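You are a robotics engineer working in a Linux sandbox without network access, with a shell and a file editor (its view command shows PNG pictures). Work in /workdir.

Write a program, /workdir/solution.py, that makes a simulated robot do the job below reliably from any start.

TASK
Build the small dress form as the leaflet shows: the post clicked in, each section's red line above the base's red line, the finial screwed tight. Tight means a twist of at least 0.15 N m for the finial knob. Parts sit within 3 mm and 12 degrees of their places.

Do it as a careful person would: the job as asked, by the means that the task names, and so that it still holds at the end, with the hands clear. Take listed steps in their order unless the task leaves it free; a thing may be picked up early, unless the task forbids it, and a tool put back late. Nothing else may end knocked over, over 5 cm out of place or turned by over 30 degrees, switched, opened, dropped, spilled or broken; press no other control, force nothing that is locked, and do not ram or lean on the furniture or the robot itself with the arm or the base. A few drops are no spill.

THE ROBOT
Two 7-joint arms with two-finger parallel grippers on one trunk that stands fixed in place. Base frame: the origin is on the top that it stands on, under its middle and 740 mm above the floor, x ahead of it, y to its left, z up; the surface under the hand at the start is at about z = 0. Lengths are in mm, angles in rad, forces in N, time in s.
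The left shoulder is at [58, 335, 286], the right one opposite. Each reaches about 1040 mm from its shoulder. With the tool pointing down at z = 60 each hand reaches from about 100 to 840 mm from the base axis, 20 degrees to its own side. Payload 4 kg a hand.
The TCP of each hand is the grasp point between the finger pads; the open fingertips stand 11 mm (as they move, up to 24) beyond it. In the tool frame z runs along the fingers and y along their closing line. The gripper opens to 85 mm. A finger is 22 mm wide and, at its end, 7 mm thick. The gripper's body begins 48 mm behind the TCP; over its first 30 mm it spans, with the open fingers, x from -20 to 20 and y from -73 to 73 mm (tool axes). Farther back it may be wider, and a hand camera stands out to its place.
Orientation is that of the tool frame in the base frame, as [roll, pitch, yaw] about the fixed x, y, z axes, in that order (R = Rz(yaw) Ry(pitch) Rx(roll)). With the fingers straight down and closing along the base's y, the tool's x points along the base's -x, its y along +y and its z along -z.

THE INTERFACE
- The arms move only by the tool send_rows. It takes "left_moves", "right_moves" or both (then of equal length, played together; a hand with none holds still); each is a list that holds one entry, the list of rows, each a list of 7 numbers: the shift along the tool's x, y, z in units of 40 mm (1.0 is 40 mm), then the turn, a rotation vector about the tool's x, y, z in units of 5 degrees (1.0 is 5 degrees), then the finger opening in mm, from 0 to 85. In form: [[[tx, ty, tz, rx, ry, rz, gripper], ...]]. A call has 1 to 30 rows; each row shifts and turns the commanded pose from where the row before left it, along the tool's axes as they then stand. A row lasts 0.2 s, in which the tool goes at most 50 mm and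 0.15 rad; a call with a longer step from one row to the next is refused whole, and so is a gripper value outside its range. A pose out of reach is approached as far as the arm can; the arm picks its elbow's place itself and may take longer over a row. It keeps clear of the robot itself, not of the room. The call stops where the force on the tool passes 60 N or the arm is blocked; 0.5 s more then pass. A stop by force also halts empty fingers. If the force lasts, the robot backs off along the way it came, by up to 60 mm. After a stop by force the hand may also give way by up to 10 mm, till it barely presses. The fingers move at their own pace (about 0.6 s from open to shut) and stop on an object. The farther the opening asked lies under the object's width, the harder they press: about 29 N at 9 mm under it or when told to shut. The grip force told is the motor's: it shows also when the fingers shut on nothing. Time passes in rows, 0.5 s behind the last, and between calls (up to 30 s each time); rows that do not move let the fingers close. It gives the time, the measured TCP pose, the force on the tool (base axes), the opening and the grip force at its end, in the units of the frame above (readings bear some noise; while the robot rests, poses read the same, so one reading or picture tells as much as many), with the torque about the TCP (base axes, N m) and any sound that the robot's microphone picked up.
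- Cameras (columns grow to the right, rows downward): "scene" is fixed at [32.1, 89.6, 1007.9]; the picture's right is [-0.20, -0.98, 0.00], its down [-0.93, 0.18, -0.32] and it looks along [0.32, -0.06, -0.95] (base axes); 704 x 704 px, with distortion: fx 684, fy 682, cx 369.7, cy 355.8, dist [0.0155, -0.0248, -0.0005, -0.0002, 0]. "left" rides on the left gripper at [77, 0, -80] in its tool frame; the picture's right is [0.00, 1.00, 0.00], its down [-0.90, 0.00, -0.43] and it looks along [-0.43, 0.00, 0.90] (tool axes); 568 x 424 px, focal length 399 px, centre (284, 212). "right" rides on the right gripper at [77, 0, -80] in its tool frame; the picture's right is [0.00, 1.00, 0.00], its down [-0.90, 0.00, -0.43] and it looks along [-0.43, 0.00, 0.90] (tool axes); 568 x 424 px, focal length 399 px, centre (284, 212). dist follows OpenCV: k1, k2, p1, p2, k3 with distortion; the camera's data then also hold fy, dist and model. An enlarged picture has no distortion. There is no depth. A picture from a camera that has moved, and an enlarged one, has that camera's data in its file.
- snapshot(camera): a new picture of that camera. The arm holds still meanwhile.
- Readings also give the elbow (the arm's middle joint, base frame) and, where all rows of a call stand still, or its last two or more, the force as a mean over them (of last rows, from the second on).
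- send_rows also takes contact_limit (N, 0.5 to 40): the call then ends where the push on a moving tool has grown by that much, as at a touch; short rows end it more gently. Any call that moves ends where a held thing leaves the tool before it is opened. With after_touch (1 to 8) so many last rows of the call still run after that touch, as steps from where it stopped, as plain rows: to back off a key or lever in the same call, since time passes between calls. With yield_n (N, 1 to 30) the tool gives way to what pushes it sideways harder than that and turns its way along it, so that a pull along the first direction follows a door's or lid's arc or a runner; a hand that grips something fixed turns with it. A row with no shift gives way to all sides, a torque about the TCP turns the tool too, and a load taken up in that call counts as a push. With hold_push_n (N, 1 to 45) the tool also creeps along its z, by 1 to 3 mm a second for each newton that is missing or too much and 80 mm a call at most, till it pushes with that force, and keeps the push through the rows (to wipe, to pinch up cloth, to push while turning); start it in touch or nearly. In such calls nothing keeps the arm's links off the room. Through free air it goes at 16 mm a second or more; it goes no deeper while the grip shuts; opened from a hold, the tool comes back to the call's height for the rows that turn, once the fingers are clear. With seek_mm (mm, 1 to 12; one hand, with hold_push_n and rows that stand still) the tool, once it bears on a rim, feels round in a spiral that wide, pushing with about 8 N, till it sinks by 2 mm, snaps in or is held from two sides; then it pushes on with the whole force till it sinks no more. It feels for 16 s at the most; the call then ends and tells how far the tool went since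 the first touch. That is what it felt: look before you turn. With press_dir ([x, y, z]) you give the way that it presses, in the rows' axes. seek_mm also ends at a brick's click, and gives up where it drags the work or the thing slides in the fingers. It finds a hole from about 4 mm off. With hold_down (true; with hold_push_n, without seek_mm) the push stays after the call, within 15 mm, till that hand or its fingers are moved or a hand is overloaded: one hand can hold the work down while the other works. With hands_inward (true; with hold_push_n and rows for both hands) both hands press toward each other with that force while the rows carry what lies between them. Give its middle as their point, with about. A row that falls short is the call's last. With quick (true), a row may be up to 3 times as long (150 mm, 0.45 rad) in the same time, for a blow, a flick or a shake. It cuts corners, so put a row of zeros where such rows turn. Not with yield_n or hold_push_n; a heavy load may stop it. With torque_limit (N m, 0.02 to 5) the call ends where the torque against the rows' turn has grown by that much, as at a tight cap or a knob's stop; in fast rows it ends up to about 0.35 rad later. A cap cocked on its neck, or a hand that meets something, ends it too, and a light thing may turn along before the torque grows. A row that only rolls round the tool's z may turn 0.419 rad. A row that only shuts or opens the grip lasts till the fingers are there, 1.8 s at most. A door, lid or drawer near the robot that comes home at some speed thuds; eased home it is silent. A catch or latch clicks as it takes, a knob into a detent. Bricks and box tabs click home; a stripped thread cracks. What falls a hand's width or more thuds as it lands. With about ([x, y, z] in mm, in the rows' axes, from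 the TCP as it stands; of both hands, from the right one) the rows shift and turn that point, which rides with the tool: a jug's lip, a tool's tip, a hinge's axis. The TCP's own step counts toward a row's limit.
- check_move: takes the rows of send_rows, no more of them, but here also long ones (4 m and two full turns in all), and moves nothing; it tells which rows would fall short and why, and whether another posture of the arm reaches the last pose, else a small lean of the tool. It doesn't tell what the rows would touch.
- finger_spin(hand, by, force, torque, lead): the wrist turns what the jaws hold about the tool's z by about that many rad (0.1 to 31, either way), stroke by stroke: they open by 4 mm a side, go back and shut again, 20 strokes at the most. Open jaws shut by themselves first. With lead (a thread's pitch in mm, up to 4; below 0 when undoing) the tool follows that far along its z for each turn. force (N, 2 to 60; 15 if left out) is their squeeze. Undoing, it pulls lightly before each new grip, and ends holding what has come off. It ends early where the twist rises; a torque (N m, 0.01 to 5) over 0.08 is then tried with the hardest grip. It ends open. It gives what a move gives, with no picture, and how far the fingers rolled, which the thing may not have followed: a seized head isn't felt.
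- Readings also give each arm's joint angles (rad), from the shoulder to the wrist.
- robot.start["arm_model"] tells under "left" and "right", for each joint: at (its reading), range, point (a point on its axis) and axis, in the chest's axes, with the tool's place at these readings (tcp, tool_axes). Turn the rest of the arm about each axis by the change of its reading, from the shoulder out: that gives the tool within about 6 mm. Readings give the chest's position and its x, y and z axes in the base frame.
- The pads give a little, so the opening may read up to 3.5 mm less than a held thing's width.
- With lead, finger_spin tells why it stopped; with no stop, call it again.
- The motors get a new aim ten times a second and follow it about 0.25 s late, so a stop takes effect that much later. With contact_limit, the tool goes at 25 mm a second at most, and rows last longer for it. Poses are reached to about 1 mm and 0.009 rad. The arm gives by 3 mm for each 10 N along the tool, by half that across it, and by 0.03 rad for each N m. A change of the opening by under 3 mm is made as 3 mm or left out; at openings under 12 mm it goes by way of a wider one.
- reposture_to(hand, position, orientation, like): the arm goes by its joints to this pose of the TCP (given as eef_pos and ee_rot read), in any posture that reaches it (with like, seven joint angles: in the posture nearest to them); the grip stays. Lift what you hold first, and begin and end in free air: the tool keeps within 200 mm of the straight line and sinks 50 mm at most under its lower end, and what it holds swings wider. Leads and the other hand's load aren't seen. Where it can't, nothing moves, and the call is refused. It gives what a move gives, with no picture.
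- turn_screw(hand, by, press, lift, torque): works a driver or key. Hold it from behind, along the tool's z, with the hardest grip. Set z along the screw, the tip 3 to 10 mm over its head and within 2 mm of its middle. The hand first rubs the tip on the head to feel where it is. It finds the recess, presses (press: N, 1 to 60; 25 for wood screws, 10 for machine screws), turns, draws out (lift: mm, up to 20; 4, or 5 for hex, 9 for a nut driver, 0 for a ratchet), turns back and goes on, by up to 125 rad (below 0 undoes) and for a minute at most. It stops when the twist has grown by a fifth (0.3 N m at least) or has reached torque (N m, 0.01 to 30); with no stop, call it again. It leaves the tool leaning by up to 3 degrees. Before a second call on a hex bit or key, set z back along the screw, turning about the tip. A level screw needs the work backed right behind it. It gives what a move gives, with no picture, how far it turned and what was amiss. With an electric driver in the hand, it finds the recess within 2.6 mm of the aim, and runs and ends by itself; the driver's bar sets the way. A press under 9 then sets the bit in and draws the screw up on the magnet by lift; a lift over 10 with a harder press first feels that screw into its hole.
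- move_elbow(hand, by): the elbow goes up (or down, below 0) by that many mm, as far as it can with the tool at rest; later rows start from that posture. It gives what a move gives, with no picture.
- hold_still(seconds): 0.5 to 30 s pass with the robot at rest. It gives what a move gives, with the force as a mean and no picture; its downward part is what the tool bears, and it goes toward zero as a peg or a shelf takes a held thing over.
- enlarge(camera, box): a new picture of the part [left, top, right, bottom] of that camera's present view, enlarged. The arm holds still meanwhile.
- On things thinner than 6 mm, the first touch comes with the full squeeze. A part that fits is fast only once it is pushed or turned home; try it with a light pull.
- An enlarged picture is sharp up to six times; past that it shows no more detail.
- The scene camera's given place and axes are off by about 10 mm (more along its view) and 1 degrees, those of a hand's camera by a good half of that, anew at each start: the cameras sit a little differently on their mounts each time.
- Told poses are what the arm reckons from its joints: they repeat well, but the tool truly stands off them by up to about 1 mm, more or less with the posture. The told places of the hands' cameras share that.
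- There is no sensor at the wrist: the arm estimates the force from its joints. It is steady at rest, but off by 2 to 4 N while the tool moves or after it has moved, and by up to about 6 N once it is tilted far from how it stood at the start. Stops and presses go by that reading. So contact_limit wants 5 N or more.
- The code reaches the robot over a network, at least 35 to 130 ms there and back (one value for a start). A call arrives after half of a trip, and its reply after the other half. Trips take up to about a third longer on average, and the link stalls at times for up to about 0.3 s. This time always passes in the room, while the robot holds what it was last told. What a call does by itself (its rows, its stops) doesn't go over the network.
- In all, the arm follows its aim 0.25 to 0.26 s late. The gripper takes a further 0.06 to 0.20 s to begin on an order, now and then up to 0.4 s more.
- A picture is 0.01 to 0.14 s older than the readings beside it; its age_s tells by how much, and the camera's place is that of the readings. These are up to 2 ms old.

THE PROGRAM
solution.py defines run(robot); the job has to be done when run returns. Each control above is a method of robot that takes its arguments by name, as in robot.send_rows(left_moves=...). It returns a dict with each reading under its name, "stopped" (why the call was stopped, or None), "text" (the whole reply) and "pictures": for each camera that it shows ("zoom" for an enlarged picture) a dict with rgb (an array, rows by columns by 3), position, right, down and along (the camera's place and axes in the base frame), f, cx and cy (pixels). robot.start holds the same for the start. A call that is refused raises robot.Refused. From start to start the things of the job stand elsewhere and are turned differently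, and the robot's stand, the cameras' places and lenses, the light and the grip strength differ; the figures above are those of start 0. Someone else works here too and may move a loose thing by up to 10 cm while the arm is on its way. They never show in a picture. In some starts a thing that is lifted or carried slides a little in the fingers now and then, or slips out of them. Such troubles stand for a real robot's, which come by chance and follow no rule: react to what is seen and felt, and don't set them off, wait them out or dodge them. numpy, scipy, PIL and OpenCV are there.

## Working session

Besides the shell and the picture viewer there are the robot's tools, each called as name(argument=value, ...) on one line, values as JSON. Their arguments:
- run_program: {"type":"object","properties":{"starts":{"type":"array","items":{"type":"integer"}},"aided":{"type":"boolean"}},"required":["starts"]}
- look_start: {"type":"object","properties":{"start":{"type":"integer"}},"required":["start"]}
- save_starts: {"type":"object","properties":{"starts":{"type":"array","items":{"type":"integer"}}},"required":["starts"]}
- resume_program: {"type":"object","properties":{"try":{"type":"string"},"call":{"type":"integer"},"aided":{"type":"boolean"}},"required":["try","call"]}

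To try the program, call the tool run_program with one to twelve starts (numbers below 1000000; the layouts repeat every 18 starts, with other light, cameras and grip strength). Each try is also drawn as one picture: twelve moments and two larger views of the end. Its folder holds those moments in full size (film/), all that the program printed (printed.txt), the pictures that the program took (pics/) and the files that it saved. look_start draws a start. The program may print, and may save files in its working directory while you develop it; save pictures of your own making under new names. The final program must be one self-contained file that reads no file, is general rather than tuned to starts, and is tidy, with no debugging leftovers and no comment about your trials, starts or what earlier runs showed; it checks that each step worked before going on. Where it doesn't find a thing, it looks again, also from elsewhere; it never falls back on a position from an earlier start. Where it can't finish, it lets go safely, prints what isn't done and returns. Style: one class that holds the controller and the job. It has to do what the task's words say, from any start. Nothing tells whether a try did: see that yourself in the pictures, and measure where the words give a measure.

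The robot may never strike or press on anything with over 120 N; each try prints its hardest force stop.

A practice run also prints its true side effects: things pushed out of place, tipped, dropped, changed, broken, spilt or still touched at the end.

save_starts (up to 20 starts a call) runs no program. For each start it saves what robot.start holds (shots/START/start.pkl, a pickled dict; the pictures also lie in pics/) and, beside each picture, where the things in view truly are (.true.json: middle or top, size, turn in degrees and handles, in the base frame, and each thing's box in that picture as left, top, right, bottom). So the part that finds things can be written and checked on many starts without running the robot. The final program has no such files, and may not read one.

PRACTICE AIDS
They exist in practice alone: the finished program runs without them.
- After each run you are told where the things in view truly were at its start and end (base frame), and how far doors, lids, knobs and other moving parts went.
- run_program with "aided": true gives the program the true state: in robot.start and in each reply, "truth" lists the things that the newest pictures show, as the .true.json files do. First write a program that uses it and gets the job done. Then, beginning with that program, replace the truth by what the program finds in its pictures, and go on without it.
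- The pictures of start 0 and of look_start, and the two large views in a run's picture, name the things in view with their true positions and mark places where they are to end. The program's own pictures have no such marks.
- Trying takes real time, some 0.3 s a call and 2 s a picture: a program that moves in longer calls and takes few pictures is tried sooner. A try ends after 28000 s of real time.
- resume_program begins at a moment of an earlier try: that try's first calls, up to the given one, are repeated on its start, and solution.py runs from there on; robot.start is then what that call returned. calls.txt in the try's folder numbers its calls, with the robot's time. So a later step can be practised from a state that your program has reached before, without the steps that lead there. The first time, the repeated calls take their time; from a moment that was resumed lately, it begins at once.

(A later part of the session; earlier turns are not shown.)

View /workdir/v/scenes0.png

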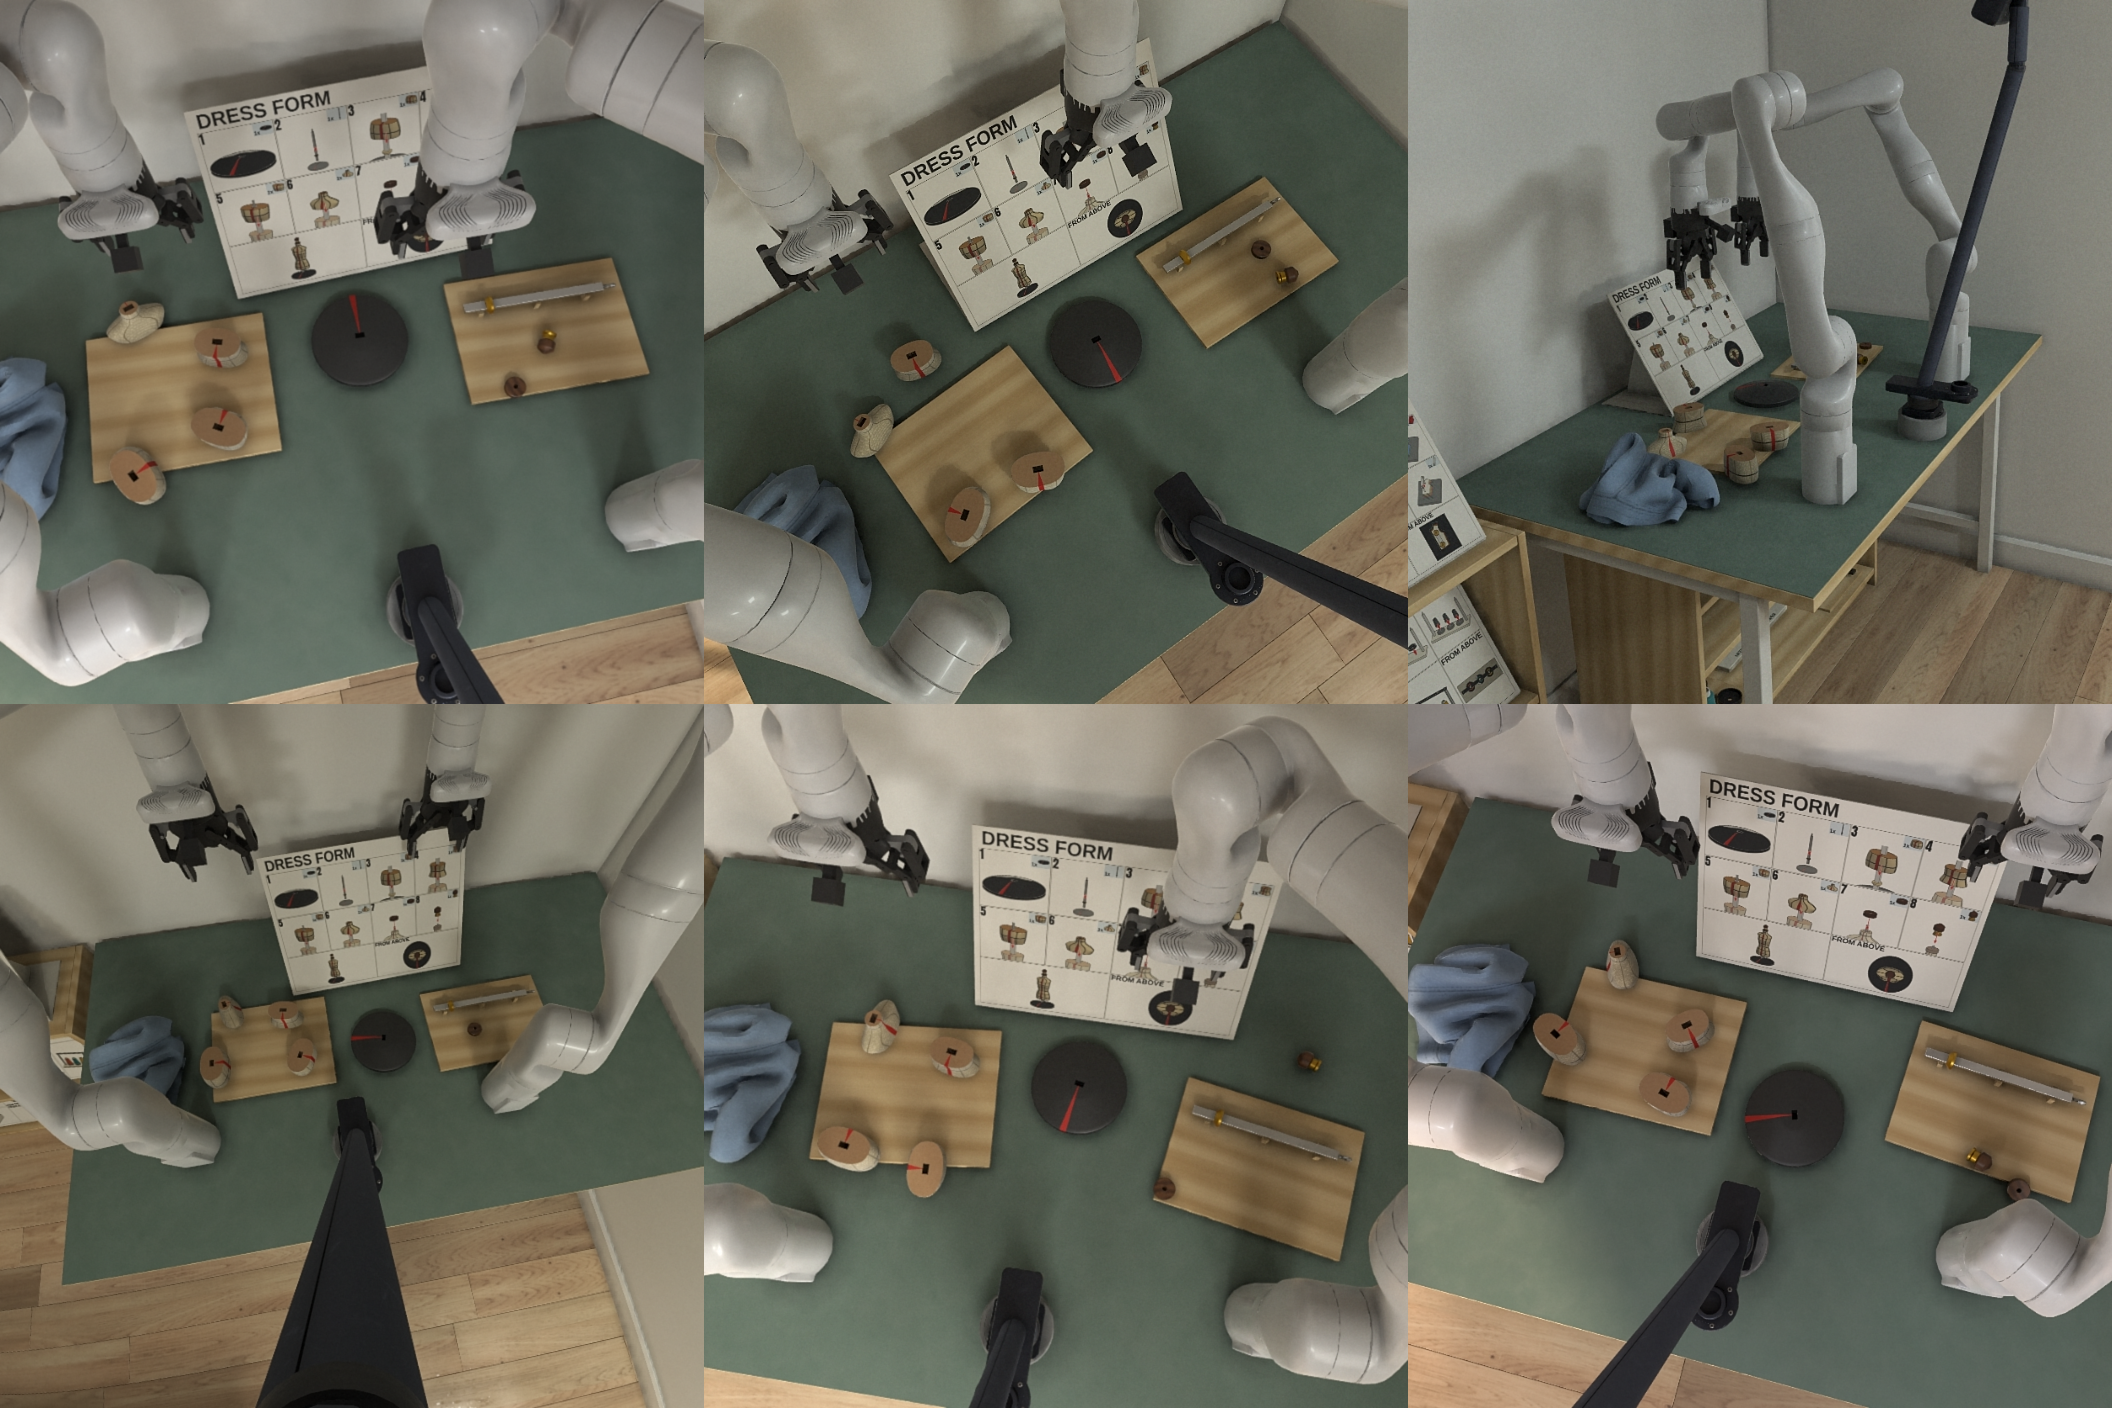

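View /workdir/v/scenes1.png

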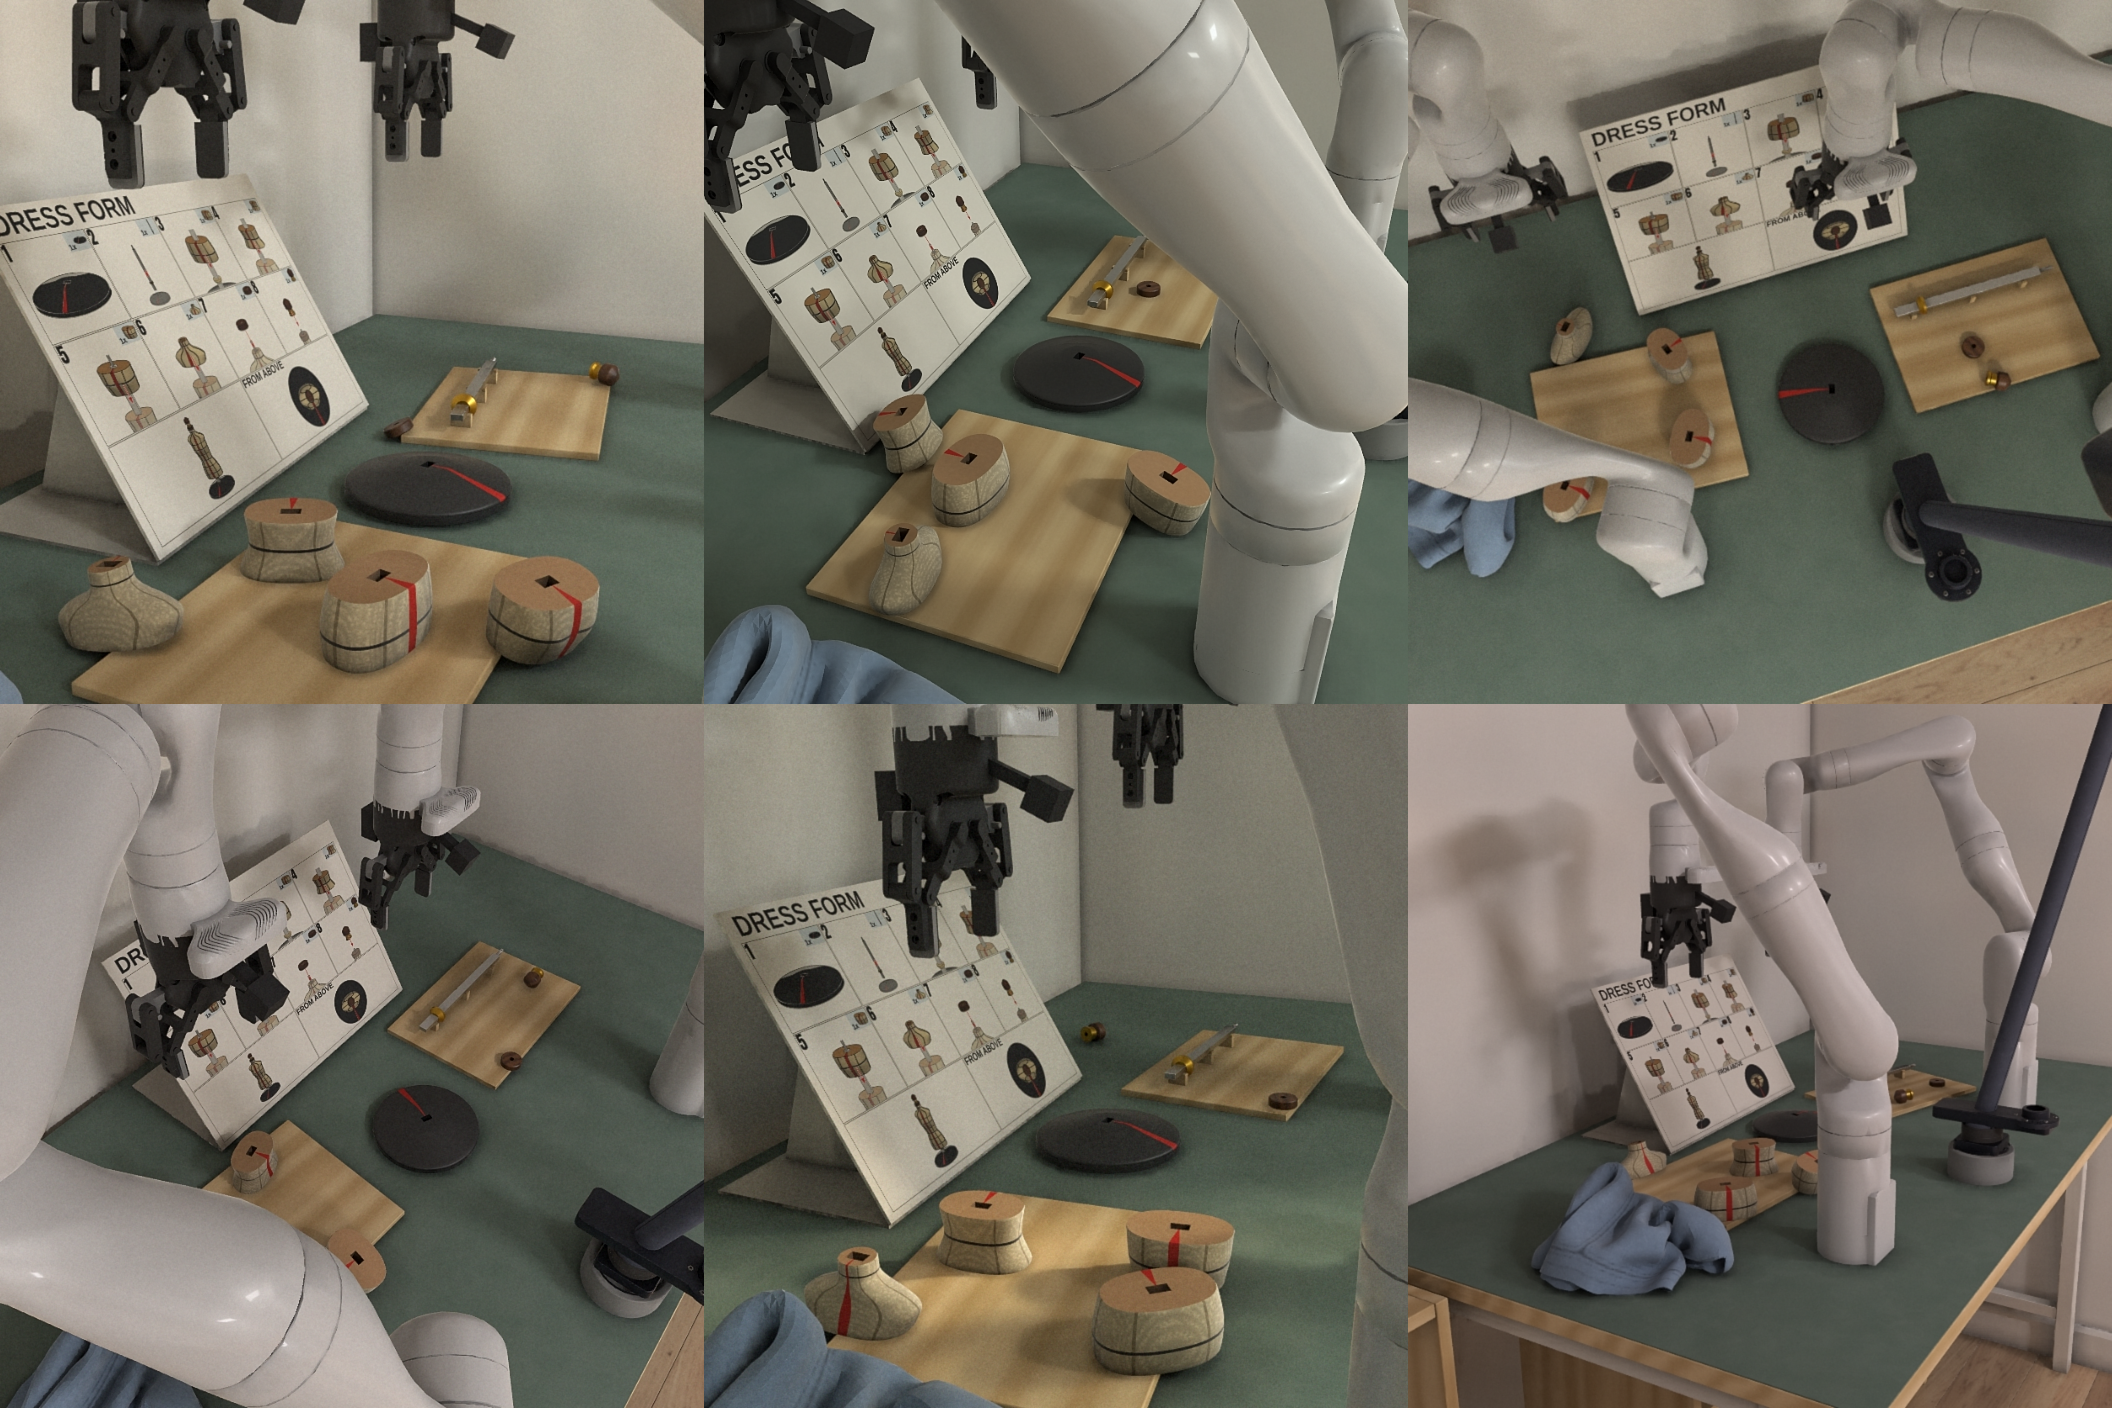

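View /workdir/v/scenes2.png

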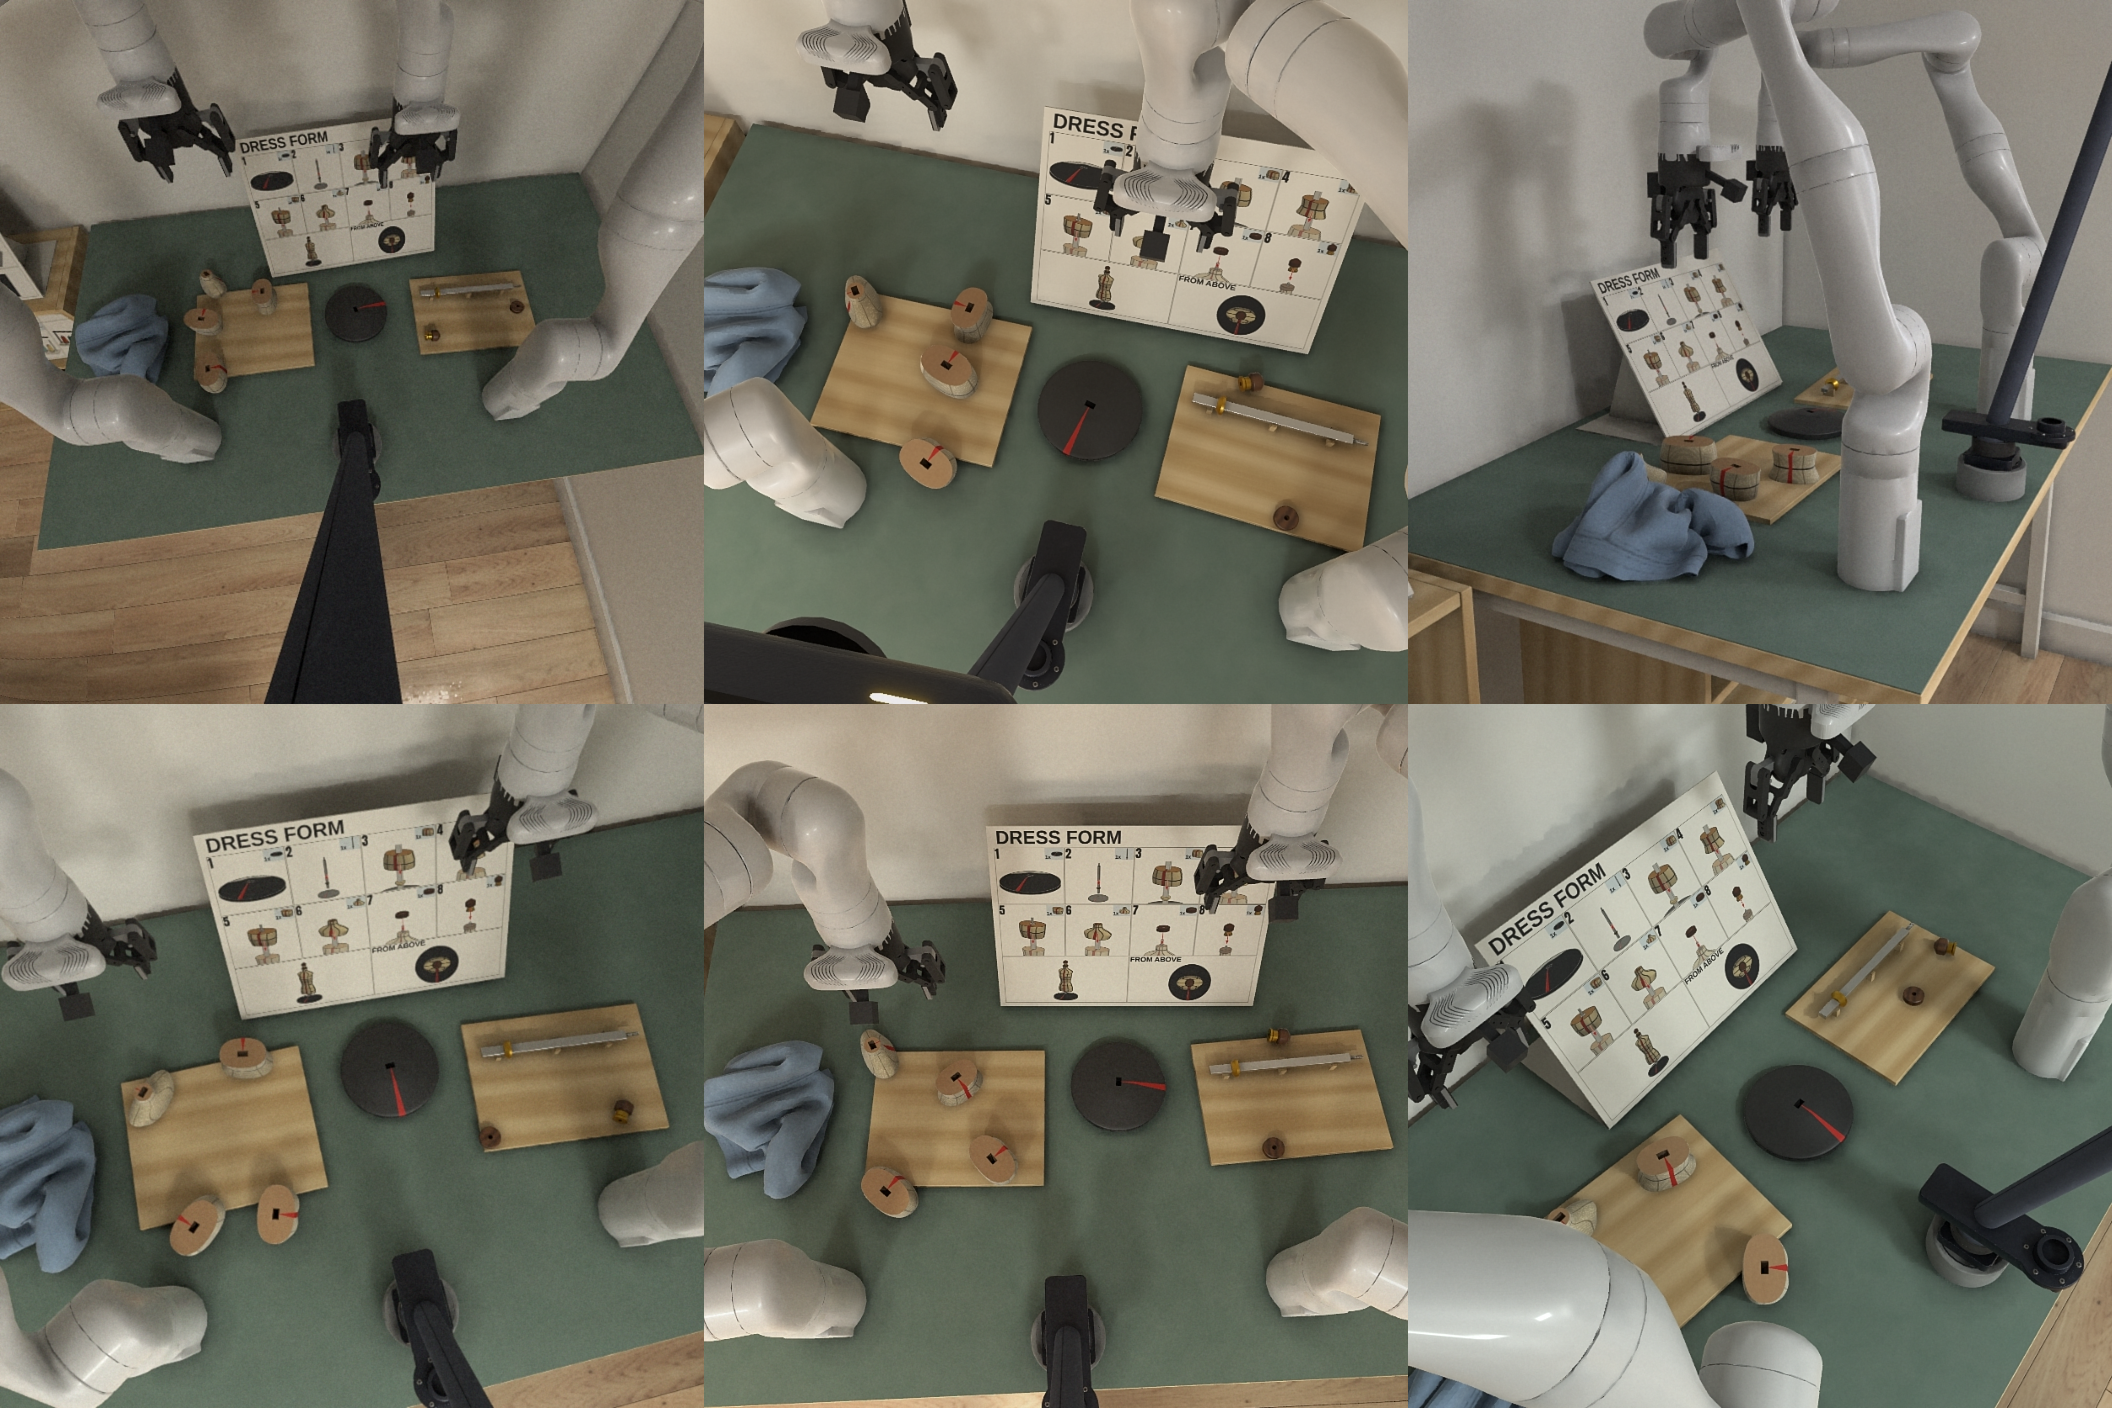

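```bash
cd /workdir; python3 -c "
import json,glob
for s in range(18):
    T={}
    for c in ['scene','left','right']:
        for t in json.load(open(f'shots/{s}/pics/000_{c}.true.json'))['things']: T[t['name']]=t
    print('---',s)
    for n,t in T.items(): print('  ',n[:18],[int(x) for x in t['centre']],[int(x) for x in t.get('size',[])],t.get('yaw'),t.get('tilt'))
"
```

```text
--- 0
   dress form base [397, 10, 14] [150, 150, 28] 89.0 0
   hip section [248, 357, 31] [88, 55, 45] 27.0 13
   waist section [417, 219, 32] [78, 50, 45] -106.0 0
   bust section [292, 233, 30] [80, 55, 42] 61.0 0
   shoulder section [490, 341, 30] [90, 50, 48] 113.0 12
   neck disc [276, -205, 14] [32, 32, 10] 70.0 0
   form post [407, -278, 27] [28, 28, 244] -1.0 90
   finial knob [332, -269, 22] [27, 27, 34] 151.0 93
   torso parts board [363, 288, 5] [270, 220, 9] -91.0 0
   dress form leaflet [608, -21, 133] [420, 193, 265] -87.0 0
   blue sample shorts [350, 543, 31] [] None None
   post parts board [362, -277, 14] [280, 200, 27] -91.0 0
--- 1
   dress form base [320, -50, 14] [150, 150, 28] -94.0 0
   hip section [194, 261, 32] [88, 55, 45] 128.0 0
   waist section [453, 209, 23] [78, 50, 45] -98.0 0
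   bust section [191, 141, 30] [80, 55, 42] -112.0 0
   shoulder section [393, 322, 30] [90, 50, 48] 122.0 12
   neck disc [304, -376, 14] [32, 32, 10] -88.0 0
   form post [360, -335, 27] [28, 28, 244] 0.0 90
   finial knob [240, -379, 22] [27, 27, 34] 68.0 79
   dress form leaflet [542, -107, 133] [420, 193, 265] -91.0 0
   torso parts board [276, 195, 5] [270, 220, 9] -85.0 0
   post parts board [315, -335, 14] [280, 200, 27] -90.0 0
   blue sample shorts [300, 493, 31] [] None None
--- 2
   dress form base [392, -39, 14] [150, 150, 28] 100.0 0
   hip section [232, 346, 32] [88, 55, 45] 146.0 0
   waist section [444, 200, 32] [78, 50, 45] 62.0 0
   bust section [242, 214, 30] [80, 55, 42] -137.0 0
   shoulder section [417, 325, 33] [90, 50, 48] -112.0 0
   neck disc [309, -418, 14] [32, 32, 10] 29.0 0
   form post [403, -295, 27] [28, 28, 244] 6.0 90
   finial knob [272, -297, 22] [27, 27, 34] -18.0 93
   dress form leaflet [618, -54, 133] [420, 193, 265] -89.0 0
   post parts board [358, -300, 14] [280, 200, 27] -84.0 0
   torso parts board [344, 221, 5] [270, 220, 9] -86.0 0
   blue sample shorts [349, 493, 31] [] None None
--- 3
   dress form base [221, -95, 14] [150, 150, 28] 166.0 0
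   hip section [214, 281, 32] [88, 55, 45] -2.0 0
   waist section [316, 118, 32] [78, 50, 45] -99.0 0
   bust section [201, 90, 30] [80, 55, 42] -25.0 0
   shoulder section [351, 247, 33] [90, 50, 48] 17.0 0
   neck disc [212, -306, 14] [32, 32, 10] 145.0 0
   form post [275, -344, 27] [28, 28, 244] 1.0 90
   dress form leaflet [484, -108, 133] [420, 193, 265] -88.0 0
   torso parts board [252, 160, 5] [270, 220, 9] -90.0 0
   post parts board [230, -345, 14] [280, 200, 27] -89.0 0
--- 4
   dress form base [356, -33, 14] [150, 150, 28] -102.0 0
   hip section [203, 288, 32] [88, 55, 45] 80.0 0
   waist section [369, 165, 32] [78, 50, 45] -99.0 0
   bust section [194, 169, 29] [80, 55, 42] -178.0 14
   shoulder section [402, 292, 33] [90, 50, 48] -7.0 0
   neck disc [218, -180, 14] [32, 32, 10] -25.0 0
   form post [321, -329, 27] [28, 28, 244] -10.0 90
   finial knob [452, -384, 14] [27, 27, 34] 23.0 93
   dress form leaflet [568, -55, 133] [420, 193, 265] -89.0 0
   torso parts board [307, 227, 5] [270, 220, 9] -84.0 0
   post parts board [277, -321, 14] [280, 200, 27] -100.0 0
   blue sample shorts [299, 493, 31] [] None None
--- 5
   dress form base [198, -42, 14] [150, 150, 28] -164.0 0
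   hip section [228, 337, 32] [88, 55, 45] 61.0 0
   waist section [289, 147, 32] [78, 50, 45] -50.0 0
   bust section [182, 150, 30] [80, 55, 42] 75.0 0
   shoulder section [376, 286, 31] [90, 50, 48] -153.0 11
   neck disc [171, -382, 11] [32, 32, 10] 93.0 25
   form post [328, -333, 27] [28, 28, 244] -6.0 90
   finial knob [198, -320, 22] [27, 27, 34] 26.0 80
   dress form leaflet [518, -33, 133] [420, 193, 265] -90.0 0
   torso parts board [252, 210, 5] [270, 220, 9] -90.0 0
   post parts board [283, -329, 14] [280, 200, 27] -96.0 0
   blue sample shorts [249, 493, 31] [] None None
--- 6
   dress form base [370, 59, 14] [150, 150, 28] -98.0 0
   hip section [304, 314, 32] [88, 55, 45] -101.0 0
   waist section [402, 251, 32] [78, 50, 45] 24.0 0
   bust section [210, 267, 26] [80, 55, 42] -114.0 13
   shoulder section [462, 372, 31] [90, 50, 48] 4.0 11
   neck disc [452, -65, 12] [32, 32, 10] -66.0 27
   form post [411, -199, 27] [28, 28, 244] 9.0 90
   finial knob [289, -325, 22] [27, 27, 34] 85.0 93
   dress form leaflet [609, 70, 133] [420, 193, 265] -87.0 0
   torso parts board [340, 298, 5] [270, 220, 9] -90.0 0
   post parts board [366, -206, 14] [280, 200, 27] -81.0 0
   blue sample shorts [349, 593, 31] [] None None
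--- 7
   dress form base [319, 8, 14] [150, 150, 28] -97.0 0
   hip section [333, 249, 32] [88, 55, 45] 84.0 0
   waist section [426, 203, 29] [78, 50, 45] 98.0 15
   bust section [166, 201, 26] [80, 55, 42] -19.0 9
   shoulder section [340, 358, 33] [90, 50, 48] 97.0 0
   neck disc [299, -209, 14] [32, 32, 10] -74.0 0
   form post [347, -240, 27] [28, 28, 244] 0.0 90
   dress form leaflet [562, 10, 133] [420, 193, 265] -90.0 0
   post parts board [302, -240, 14] [280, 200, 27] -90.0 0
   torso parts board [302, 260, 5] [270, 220, 9] -90.0 0
   blue sample shorts [299, 543, 31] [] None None
--- 8
   dress form base [215, 55, 14] [150, 150, 28] 165.0 0
   hip section [187, 439, 32] [88, 55, 45] -38.0 0
   waist section [332, 260, 32] [78, 50, 45] 20.0 0
   bust section [200, 261, 30] [80, 55, 42] -29.0 0
   shoulder section [410, 388, 24] [90, 50, 48] 141.0 0
   neck disc [218, -160, 14] [32, 32, 10] -104.0 0
   form post [297, -190, 27] [28, 28, 244] 0.0 90
   finial knob [158, -173, 22] [27, 27, 34] -118.0 93
   dress form leaflet [514, 76, 133] [420, 193, 265] -89.0 0
   post parts board [252, -190, 14] [280, 200, 27] -90.0 0
   torso parts board [256, 329, 5] [270, 220, 9] -94.0 0
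   blue sample shorts [250, 593, 31] [] None None
--- 9
   dress form base [317, -36, 14] [150, 150, 28] 66.0 0
   hip section [298, 323, 32] [88, 55, 45] 49.0 0
   waist section [455, 166, 32] [78, 50, 45] -75.0 0
   bust section [259, 199, 29] [80, 55, 42] 172.0 14
   shoulder section [516, 298, 29] [90, 50, 48] 83.0 13
   neck disc [284, -214, 14] [32, 32, 10] -65.0 0
   form post [425, -297, 27] [28, 28, 244] 1.0 90
   finial knob [349, -391, 22] [27, 27, 34] 94.0 93
   dress form leaflet [612, -40, 133] [420, 193, 265] -90.0 0
   post parts board [380, -298, 14] [280, 200, 27] -89.0 0
   torso parts board [380, 218, 5] [270, 220, 9] -94.0 0
   blue sample shorts [350, 493, 31] [] None None
--- 10
   dress form base [405, -90, 14] [150, 150, 28] -94.0 0
   hip section [237, 234, 32] [88, 55, 45] 40.0 0
   waist section [403, 173, 32] [78, 50, 45] 5.0 0
   bust section [252, 144, 30] [80, 55, 42] -171.0 0
   shoulder section [441, 278, 33] [90, 50, 48] -178.0 0
   neck disc [259, -249, 14] [32, 32, 10] -21.0 0
   form post [385, -370, 27] [28, 28, 244] -3.0 90
   finial knob [566, -430, 14] [27, 27, 34] -13.0 93
   torso parts board [346, 191, 5] [270, 220, 9] -84.0 0
   dress form leaflet [607, -59, 133] [420, 193, 265] -89.0 0
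   post parts board [340, -368, 14] [280, 200, 27] -93.0 0
   blue sample shorts [349, 443, 31] [] None None
--- 11
   dress form base [351, -42, 14] [150, 150, 28] -11.0 0
   hip section [253, 334, 32] [88, 55, 45] -136.0 0
   waist section [302, 178, 32] [78, 50, 45] -135.0 0
   bust section [197, 178, 27] [80, 55, 42] 80.0 17
   shoulder section [457, 262, 30] [90, 50, 48] -105.0 14
   neck disc [220, -388, 14] [32, 32, 10] 72.0 0
   form post [330, -331, 27] [28, 28, 244] -19.0 90
   finial knob [235, -248, 22] [27, 27, 34] 58.0 93
   dress form leaflet [562, -40, 133] [420, 193, 265] -90.0 0
   torso parts board [324, 219, 5] [270, 220, 9] -97.0 0
   post parts board [287, -316, 14] [280, 200, 27] -109.0 0
   blue sample shorts [299, 493, 31] [] None None
--- 12
   dress form base [310, -34, 14] [150, 150, 28] 12.0 0
   hip section [197, 297, 32] [88, 55, 45] 5.0 0
   waist section [373, 175, 32] [78, 50, 45] 178.0 0
   bust section [323, 313, 30] [80, 55, 42] 74.0 0
   shoulder section [436, 305, 30] [90, 50, 48] 33.0 9
   neck disc [271, -417, 14] [32, 32, 10] 112.0 0
   form post [326, -314, 27] [28, 28, 244] -2.0 90
   finial knob [221, -202, 22] [27, 27, 34] -95.0 93
   dress form leaflet [550, -42, 133] [420, 193, 265] -87.0 0
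   post parts board [281, -313, 14] [280, 200, 27] -92.0 0
   torso parts board [302, 210, 5] [270, 220, 9] -90.0 0
--- 13
   dress form base [255, 12, 14] [150, 150, 28] -104.0 0
   hip section [256, 220, 32] [88, 55, 45] 70.0 0
   waist section [351, 213, 32] [78, 50, 45] 172.0 0
   bust section [124, 204, 27] [80, 55, 42] 66.0 12
   shoulder section [338, 383, 33] [90, 50, 48] -143.0 0
   neck disc [163, -277, 14] [32, 32, 10] -153.0 0
   form post [293, -249, 27] [28, 28, 244] -3.0 90
   finial knob [342, -205, 22] [27, 27, 34] -68.0 93
   dress form leaflet [504, -69, 133] [420, 193, 265] -89.0 0
   torso parts board [252, 260, 5] [270, 220, 9] -90.0 0
   post parts board [248, -246, 14] [280, 200, 27] -93.0 0
   blue sample shorts [250, 543, 31] [] None None
--- 14
   dress form base [353, -133, 14] [150, 150, 28] -17.0 0
   hip section [427, 158, 32] [88, 55, 45] 17.0 0
   waist section [269, 115, 32] [78, 50, 45] -170.0 0
   bust section [319, 210, 30] [80, 55, 42] 166.0 0
   shoulder section [459, 252, 32] [90, 50, 48] -173.0 13
   form post [390, -387, 27] [28, 28, 244] 3.0 90
   dress form leaflet [605, -136, 133] [420, 193, 265] -90.0 0
   torso parts board [340, 128, 5] [270, 220, 9] -92.0 0
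   post parts board [345, -389, 14] [280, 200, 27] -87.0 0
   blue sample shorts [349, 393, 31] [] None None
--- 15
   dress form base [342, -41, 14] [150, 150, 28] -89.0 0
   hip section [175, 272, 29] [88, 55, 45] 133.0 11
   waist section [400, 167, 32] [78, 50, 45] 79.0 0
   bust section [168, 161, 26] [80, 55, 42] -17.0 10
   shoulder section [373, 314, 33] [90, 50, 48] 141.0 0
   neck disc [206, -159, 14] [32, 32, 10] 171.0 0
   form post [320, -301, 27] [28, 28, 244] -5.0 90
   finial knob [200, -361, 22] [27, 27, 34] -37.0 93
   dress form leaflet [558, -51, 133] [420, 193, 265] -93.0 0
   torso parts board [300, 222, 5] [270, 220, 9] -90.0 0
   blue sample shorts [299, 493, 31] [] None None
   post parts board [275, -296, 14] [280, 200, 27] -95.0 0
--- 16
   dress form base [366, -93, 14] [150, 150, 28] -6.0 0
   hip section [208, 254, 29] [88, 55, 45] 48.0 12
   waist section [376, 157, 32] [78, 50, 45] -52.0 0
   bust section [247, 100, 30] [80, 55, 42] 40.0 0
   shoulder section [433, 287, 33] [90, 50, 48] 27.0 0
   neck disc [253, -321, 14] [32, 32, 10] 48.0 0
   form post [385, -358, 27] [28, 28, 244] 3.0 90
   finial knob [435, -356, 22] [27, 27, 34] -99.0 93
   torso parts board [328, 160, 5] [270, 220, 9] -92.0 0
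   dress form leaflet [605, -121, 133] [420, 193, 265] -93.0 0
   blue sample shorts [349, 443, 31] [] None None
   post parts board [340, -360, 14] [280, 200, 27] -87.0 0
--- 17
   dress form base [279, -25, 14] [150, 150, 28] -91.0 0
   waist section [358, 153, 32] [78, 50, 45] -113.0 0
   bust section [172, 184, 26] [80, 55, 42] -50.0 10
   shoulder section [396, 292, 33] [90, 50, 48] -92.0 0
   neck disc [262, -291, 14] [32, 32, 10] -16.0 0
   form post [341, -287, 27] [28, 28, 244] -1.0 90
   finial knob [275, -400, 22] [27, 27, 34] 21.0 93
   torso parts board [314, 229, 5] [270, 220, 9] -98.0 0
   dress form leaflet [559, -56, 133] [420, 193, 265] -90.0 0
   post parts board [296, -287, 14] [280, 200, 27] -91.0 0
   blue sample shorts [299, 493, 31] [] None None
```

```bash
cd /workdir; cat > lib0.py <<'EOF'
import numpy as np, pickle, json, time
from scipy.spatial.transform import Rotation as Rot
from PIL import Image
def Rof(rpy): return Rot.from_euler('xyz',rpy).as_matrix()
def down(yaw_deg=0):
    return Rot.from_euler('z',yaw_deg,degrees=True).as_matrix()@np.diag([-1.,1,-1])
class B:
    def __init__(s,robot):
        s.r=robot; s.last=robot.start; s.grip={'left':85,'right':85}; s.n=0
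    def pose(s,h): return np.array(s.last[h+'_eef_pos'],float),Rof(s.last[h+'_ee_rot'])
    def rows(s,h,p,R,g,step=40,astep=0.13):
        p0,R0=s.pose(h); rv=Rot.from_matrix(R0.T@R).as_rotvec(); d=np.array(p)-p0
        n=int(max(1,np.ceil(np.linalg.norm(d)/step),np.ceil(np.linalg.norm(rv)/astep)))
        out=[]
        for i in range(n):
            Ri=R0@Rot.from_rotvec(rv*i/n).as_matrix()
            out.append([*(Ri.T@d/n/40),*(np.degrees(rv)/n/5),g])
        return [[float(x) for x in r] for r in out]
    def go(s,h,p,R,g=None,step=40,**kw):
        if g is not None: s.grip[h]=g
        rows=s.rows(h,p,R,s.grip[h],step)
        for i in range(0,len(rows),30):
            s.last=s.r.send_rows(**{h+'_moves':[rows[i:i+30]]},**kw)
            if s.last['stopped']: print('STOP',s.last['stopped']); break
        print(h,'goal',np.round(p,1),'at',s.last[h+'_eef_pos'],s.last[h+'_ee_rot'],s.last[h+'_joint angles'],'F',s.last[h+'_force'])
        return s.last
    def save(s,rep,name):
        for c,p in rep['pictures'].items():
            pickle.dump({'pic':p,'rep':{k:v for k,v in rep.items() if k!='pictures'}},open(f'{name}_{c}.pkl','wb'))
EOF
cat lib0.py > solution.py; cat >> solution.py <<'EOF'
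def run(robot):
    b=B(robot)
    print(robot.start.keys())
    print(robot.start['truth'])
    r=b.go('right',[330,-400,400],down(0))
    print(r['text']); print(r['pictures'].keys())
    b.go('left',[330,400,400],down(0))
    r=robot.snapshot(camera='scene')
    print(r['text'])
    for box in ([280,60,600,320],[290,80,450,190],[430,100,590,210],[280,160,440,270],[420,170,580,310],[280,210,420,300]):
        r=robot.enlarge(camera='scene',box=box)
    print(r['text'], r['pictures']['zoom']['rgb'].shape)
EOF
```

```text
(no output)
```

run_program(starts=[5], aided=true)

```text
start 5: the program ran to its end; ended at 7 s after 9 calls; force stops 0; side effects: none; picture: runs/003_start5/film.png
truly, at the start (base frame, mm): dress form base middle [198.0, -42.0, 14.0], turned -164.0 degrees; hip section middle [228.0, 337.0, 32.0], turned 61.0 degrees; waist section middle [289.0, 147.0, 32.0], turned -50.0 degrees; bust section middle [182.0, 150.0, 30.0], turned 75.0 degrees; shoulder section middle [376.0, 286.0, 31.0], turned -153.0 degrees; neck disc middle [171.0, -382.0, 11.0], turned 93.0 degrees; form post middle [328.0, -333.0, 27.0], turned -6.0 degrees; finial knob middle [198.0, -320.0, 22.0], turned 26.0 degrees; dress form leaflet middle [518.0, -33.0, 133.0], turned -90.0 degrees; torso parts board middle [252.0, 210.0, 5.0], turned -90.0 degrees; post parts board middle [283.0, -329.0, 14.0], turned -96.0 degrees; blue sample shorts middle [249.0, 493.0, 31.0], its own corners (two of the hem, then the upper outer ends) [[208.0, 453.0, 1.0], [335.0, 481.0, 2.0], [299.0, 530.0, 2.0], [164.0, 540.0, 1.0]], the middle of its top edge [253.0, 601.0, 4.0], 23% lying open
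truly, at the end (base frame, mm): dress form base middle [198.0, -42.0, 14.0], turned -164.0 degrees; hip section middle [228.0, 337.0, 32.0], turned 61.0 degrees; waist section middle [289.0, 147.0, 32.0], turned -50.0 degrees; bust section middle [182.0, 150.0, 30.0], turned 75.0 degrees; shoulder section middle [376.0, 286.0, 31.0], turned -153.0 degrees; neck disc middle [171.0, -382.0, 11.0], turned 93.0 degrees; form post middle [328.0, -333.0, 27.0], turned -6.0 degrees; finial knob middle [198.0, -320.0, 22.0], turned 26.0 degrees; blue sample shorts middle [249.0, 493.0, 31.0], its own corners (two of the hem, then the upper outer ends) [[208.0, 453.0, 1.0], [335.0, 481.0, 2.0], [299.0, 530.0, 2.0], [164.0, 540.0, 1.0]], the middle of its top edge [253.0, 601.0, 4.0], 23% lying open; post parts board middle [283.0, -329.0, 14.0], turned -96.0 degrees; torso parts board middle [252.0, 210.0, 5.0], turned -90.0 degrees
 42.0], 'yaw': 75.0, 'tilt': 0, 'foot_top_z': [9.0, 51.0]}, {'name': 'shoulder section', 'centre': [376.0, 286.0, 31.0], 'size': [90.0, 50.0, 48.0], 'yaw': -153.0, 'tilt': 11, 'foot_top_z': [-2.0, 64.0]}, {'name': 'neck disc', 'centre': [171.0, -382.0, 11.0], 'size': [32.0, 32.0, 10.0], 'yaw': 93.0, 'tilt': 25, 'foot_top_z': [-1.0, 24.0]}, {'name': 'form post', 'centre': [328.0, -333.0, 27.0], 'size': [28.0, 28.0, 244.0], 'yaw': -6.0, 'tilt': 90, 'foot_top_z': [13.0, 41.0]}, {'name': 'finial knob', 'centre': [198.0, -320.0, 22.0], 'size': [27.0, 27.0, 34.0], 'yaw': 26.0, 'tilt': 80, 'foot_top_z': [4.0, 41.0]}, {'name': 'dress form leaflet', 'centre': [518.0, -33.0, 133.0], 'size': [420.0, 193.0, 265.0], 'yaw': -90.0, 'tilt': 0, 'foot_top_z': [0.0, 265.0]}, {'name': 'torso parts board', 'centre': [252.0, 210.0, 5.0], 'size': [270.0, 220.0, 9.0], 'yaw':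 -90.0, 'tilt': 0, 'foot_top_z': [0.0, 9.0]}, {'name': 'post parts board', 'centre': [283.0, -329.0, 14.0], 'size': [280.0, 200.0, 27.0], 'yaw': -96.0, 'tilt': 0, 'foot_top_z': [0.0, 27.0]}, {'name': 'blue sample shorts', 'centre': [249.0, 493.0, 31.0], 'corners': [[114.0, 455.0, 14.0], [322.0, 408.0, 67.0], [362.0, 518.0, 5.0], [222.0, 598.0, 9.0]], 'top_z': 102.0, 'own_corners': [[208.0, 453.0, 1.0], [335.0, 481.0, 2.0], [299.0, 530.0, 2.0], [164.0, 540.0, 1.0]], 'lies_open': 0.23, 'neck': [253.0, 601.0, 4.0]}]
right goal [ 330 -400  400] at [329.3, -399.9, 400.9] [-3.14, 0.003, 3.138] [-1.761, 0.339, -1.937, 1.616, 0.318, 1.644, 2.967] F [0.5, 0.7, -0.2]
time_s: 2.4
left_eef_pos: [413.4, 200.9, 288.5]
left_ee_rot: [3.142, 0.0, -3.14]
left_force: [-0.3, -0.3, -0.2]
left_moment: [0.04, -0.03, -0.04]
left_width: 85.1
left_finger_force: 0.1
left_joint angles: [-0.101, 0.232, -0.555, 1.696, 0.127, 1.251, 2.656]
left_elbow: [152.0, 346.1, 696.1]
right_eef_pos: [329.3, -399.9, 400.9]
right_ee_rot: [-3.14, 0.003, 3.138]
right_force: [0.5, 0.7, -0.2]
right_moment: [-0.17, 0.04, -0.03]
right_width: 85.1
right_finger_force: 0.0
right_joint angles: [-1.761, 0.339, -1.937, 1.616, 0.318, 1.644, 2.967]
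right_elbow: [21.1, -458.9, 685.0]
right joints allow a turn about the tool's z of: [6.283, -0.873]
chest position: [0.0, 0.0, 285.9]
chest axes: [[1.0, -0.0001, 0.0], [0.0001, 1.0, 0.0], [0.0, 0.0, 1.0]]
dict_keys([])
left goal [330 400 400] at [329.8, 400.0, 399.9] [-3.138, 0.003, -3.139] [-1.47, 0.599, -2.054, 1.62, 0.536, 1.789, 2.602] F [0.3, 0.5, -1.0]
taken
5.03 times; it has an f, cx and cy of its own (704, 704, 3)
```

```bash
cd /workdir; ls -R runs/003_start5; cat runs/003_start5/calls.txt | cut -c1-300
```

```text
runs/003_start5:
calls.txt
film
film.png
pics
printed.txt
solution.py

runs/003_start5/film:
00_0s.png
01_0s.png
02_6s.png
03_6s.png
04_6s.png
05_6s.png
06_6s.png
07_6s.png
08_6s.png
09_6s.png
10_7s.png
11_7s.png

runs/003_start5/pics:
000_left.json
000_left.png
000_right.json
000_right.png
000_scene.json
000_scene.png
004_scene.json
004_scene.png
005_zoom.json
005_zoom.png
006_zoom.json
006_zoom.png
007_zoom.json
007_zoom.png
008_zoom.json
008_zoom.png
009_zoom.json
009_zoom.png
010_zoom.json
010_zoom.png
1 2.4 s send_rows
2 6.3 s send_rows
3 6.4 s snapshot
4 6.7 s enlarge
5 6.8 s enlarge
6 6.9 s enlarge
7 7.0 s enlarge
8 7.1 s enlarge
9 7.2 s enlarge
```

```bash
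cd /workdir; cat > tile.py <<'EOF'
import sys
from PIL import Image, ImageDraw
def tile(files,out,cols=3,w=None):
    ims=[Image.open(f).convert('RGB') for f in files]
    if w: ims=[i.resize((w,int(i.height*w/i.width))) for i in ims]
    cw=max(i.width for i in ims); ch=max(i.height for i in ims)
    rows=(len(ims)+cols-1)//cols
    W=Image.new('RGB',(cw*cols,ch*rows))
    for k,(i,f) in enumerate(zip(ims,files)):
        W.paste(i,(cw*(k%cols),ch*(k//cols))); ImageDraw.Draw(W).text((cw*(k%cols)+3,ch*(k//cols)+3),'/'.join(f.split('/')[-3:]),fill=(255,255,0))
    W.save(out)
if __name__=='__main__':
    tile(sys.argv[4:],sys.argv[1],int(sys.argv[2]),int(sys.argv[3]) or None)
EOF
python3 tile.py v/a.png 3 0 runs/003_start5/pics/*zoom.png
```

```text
(no output)
```

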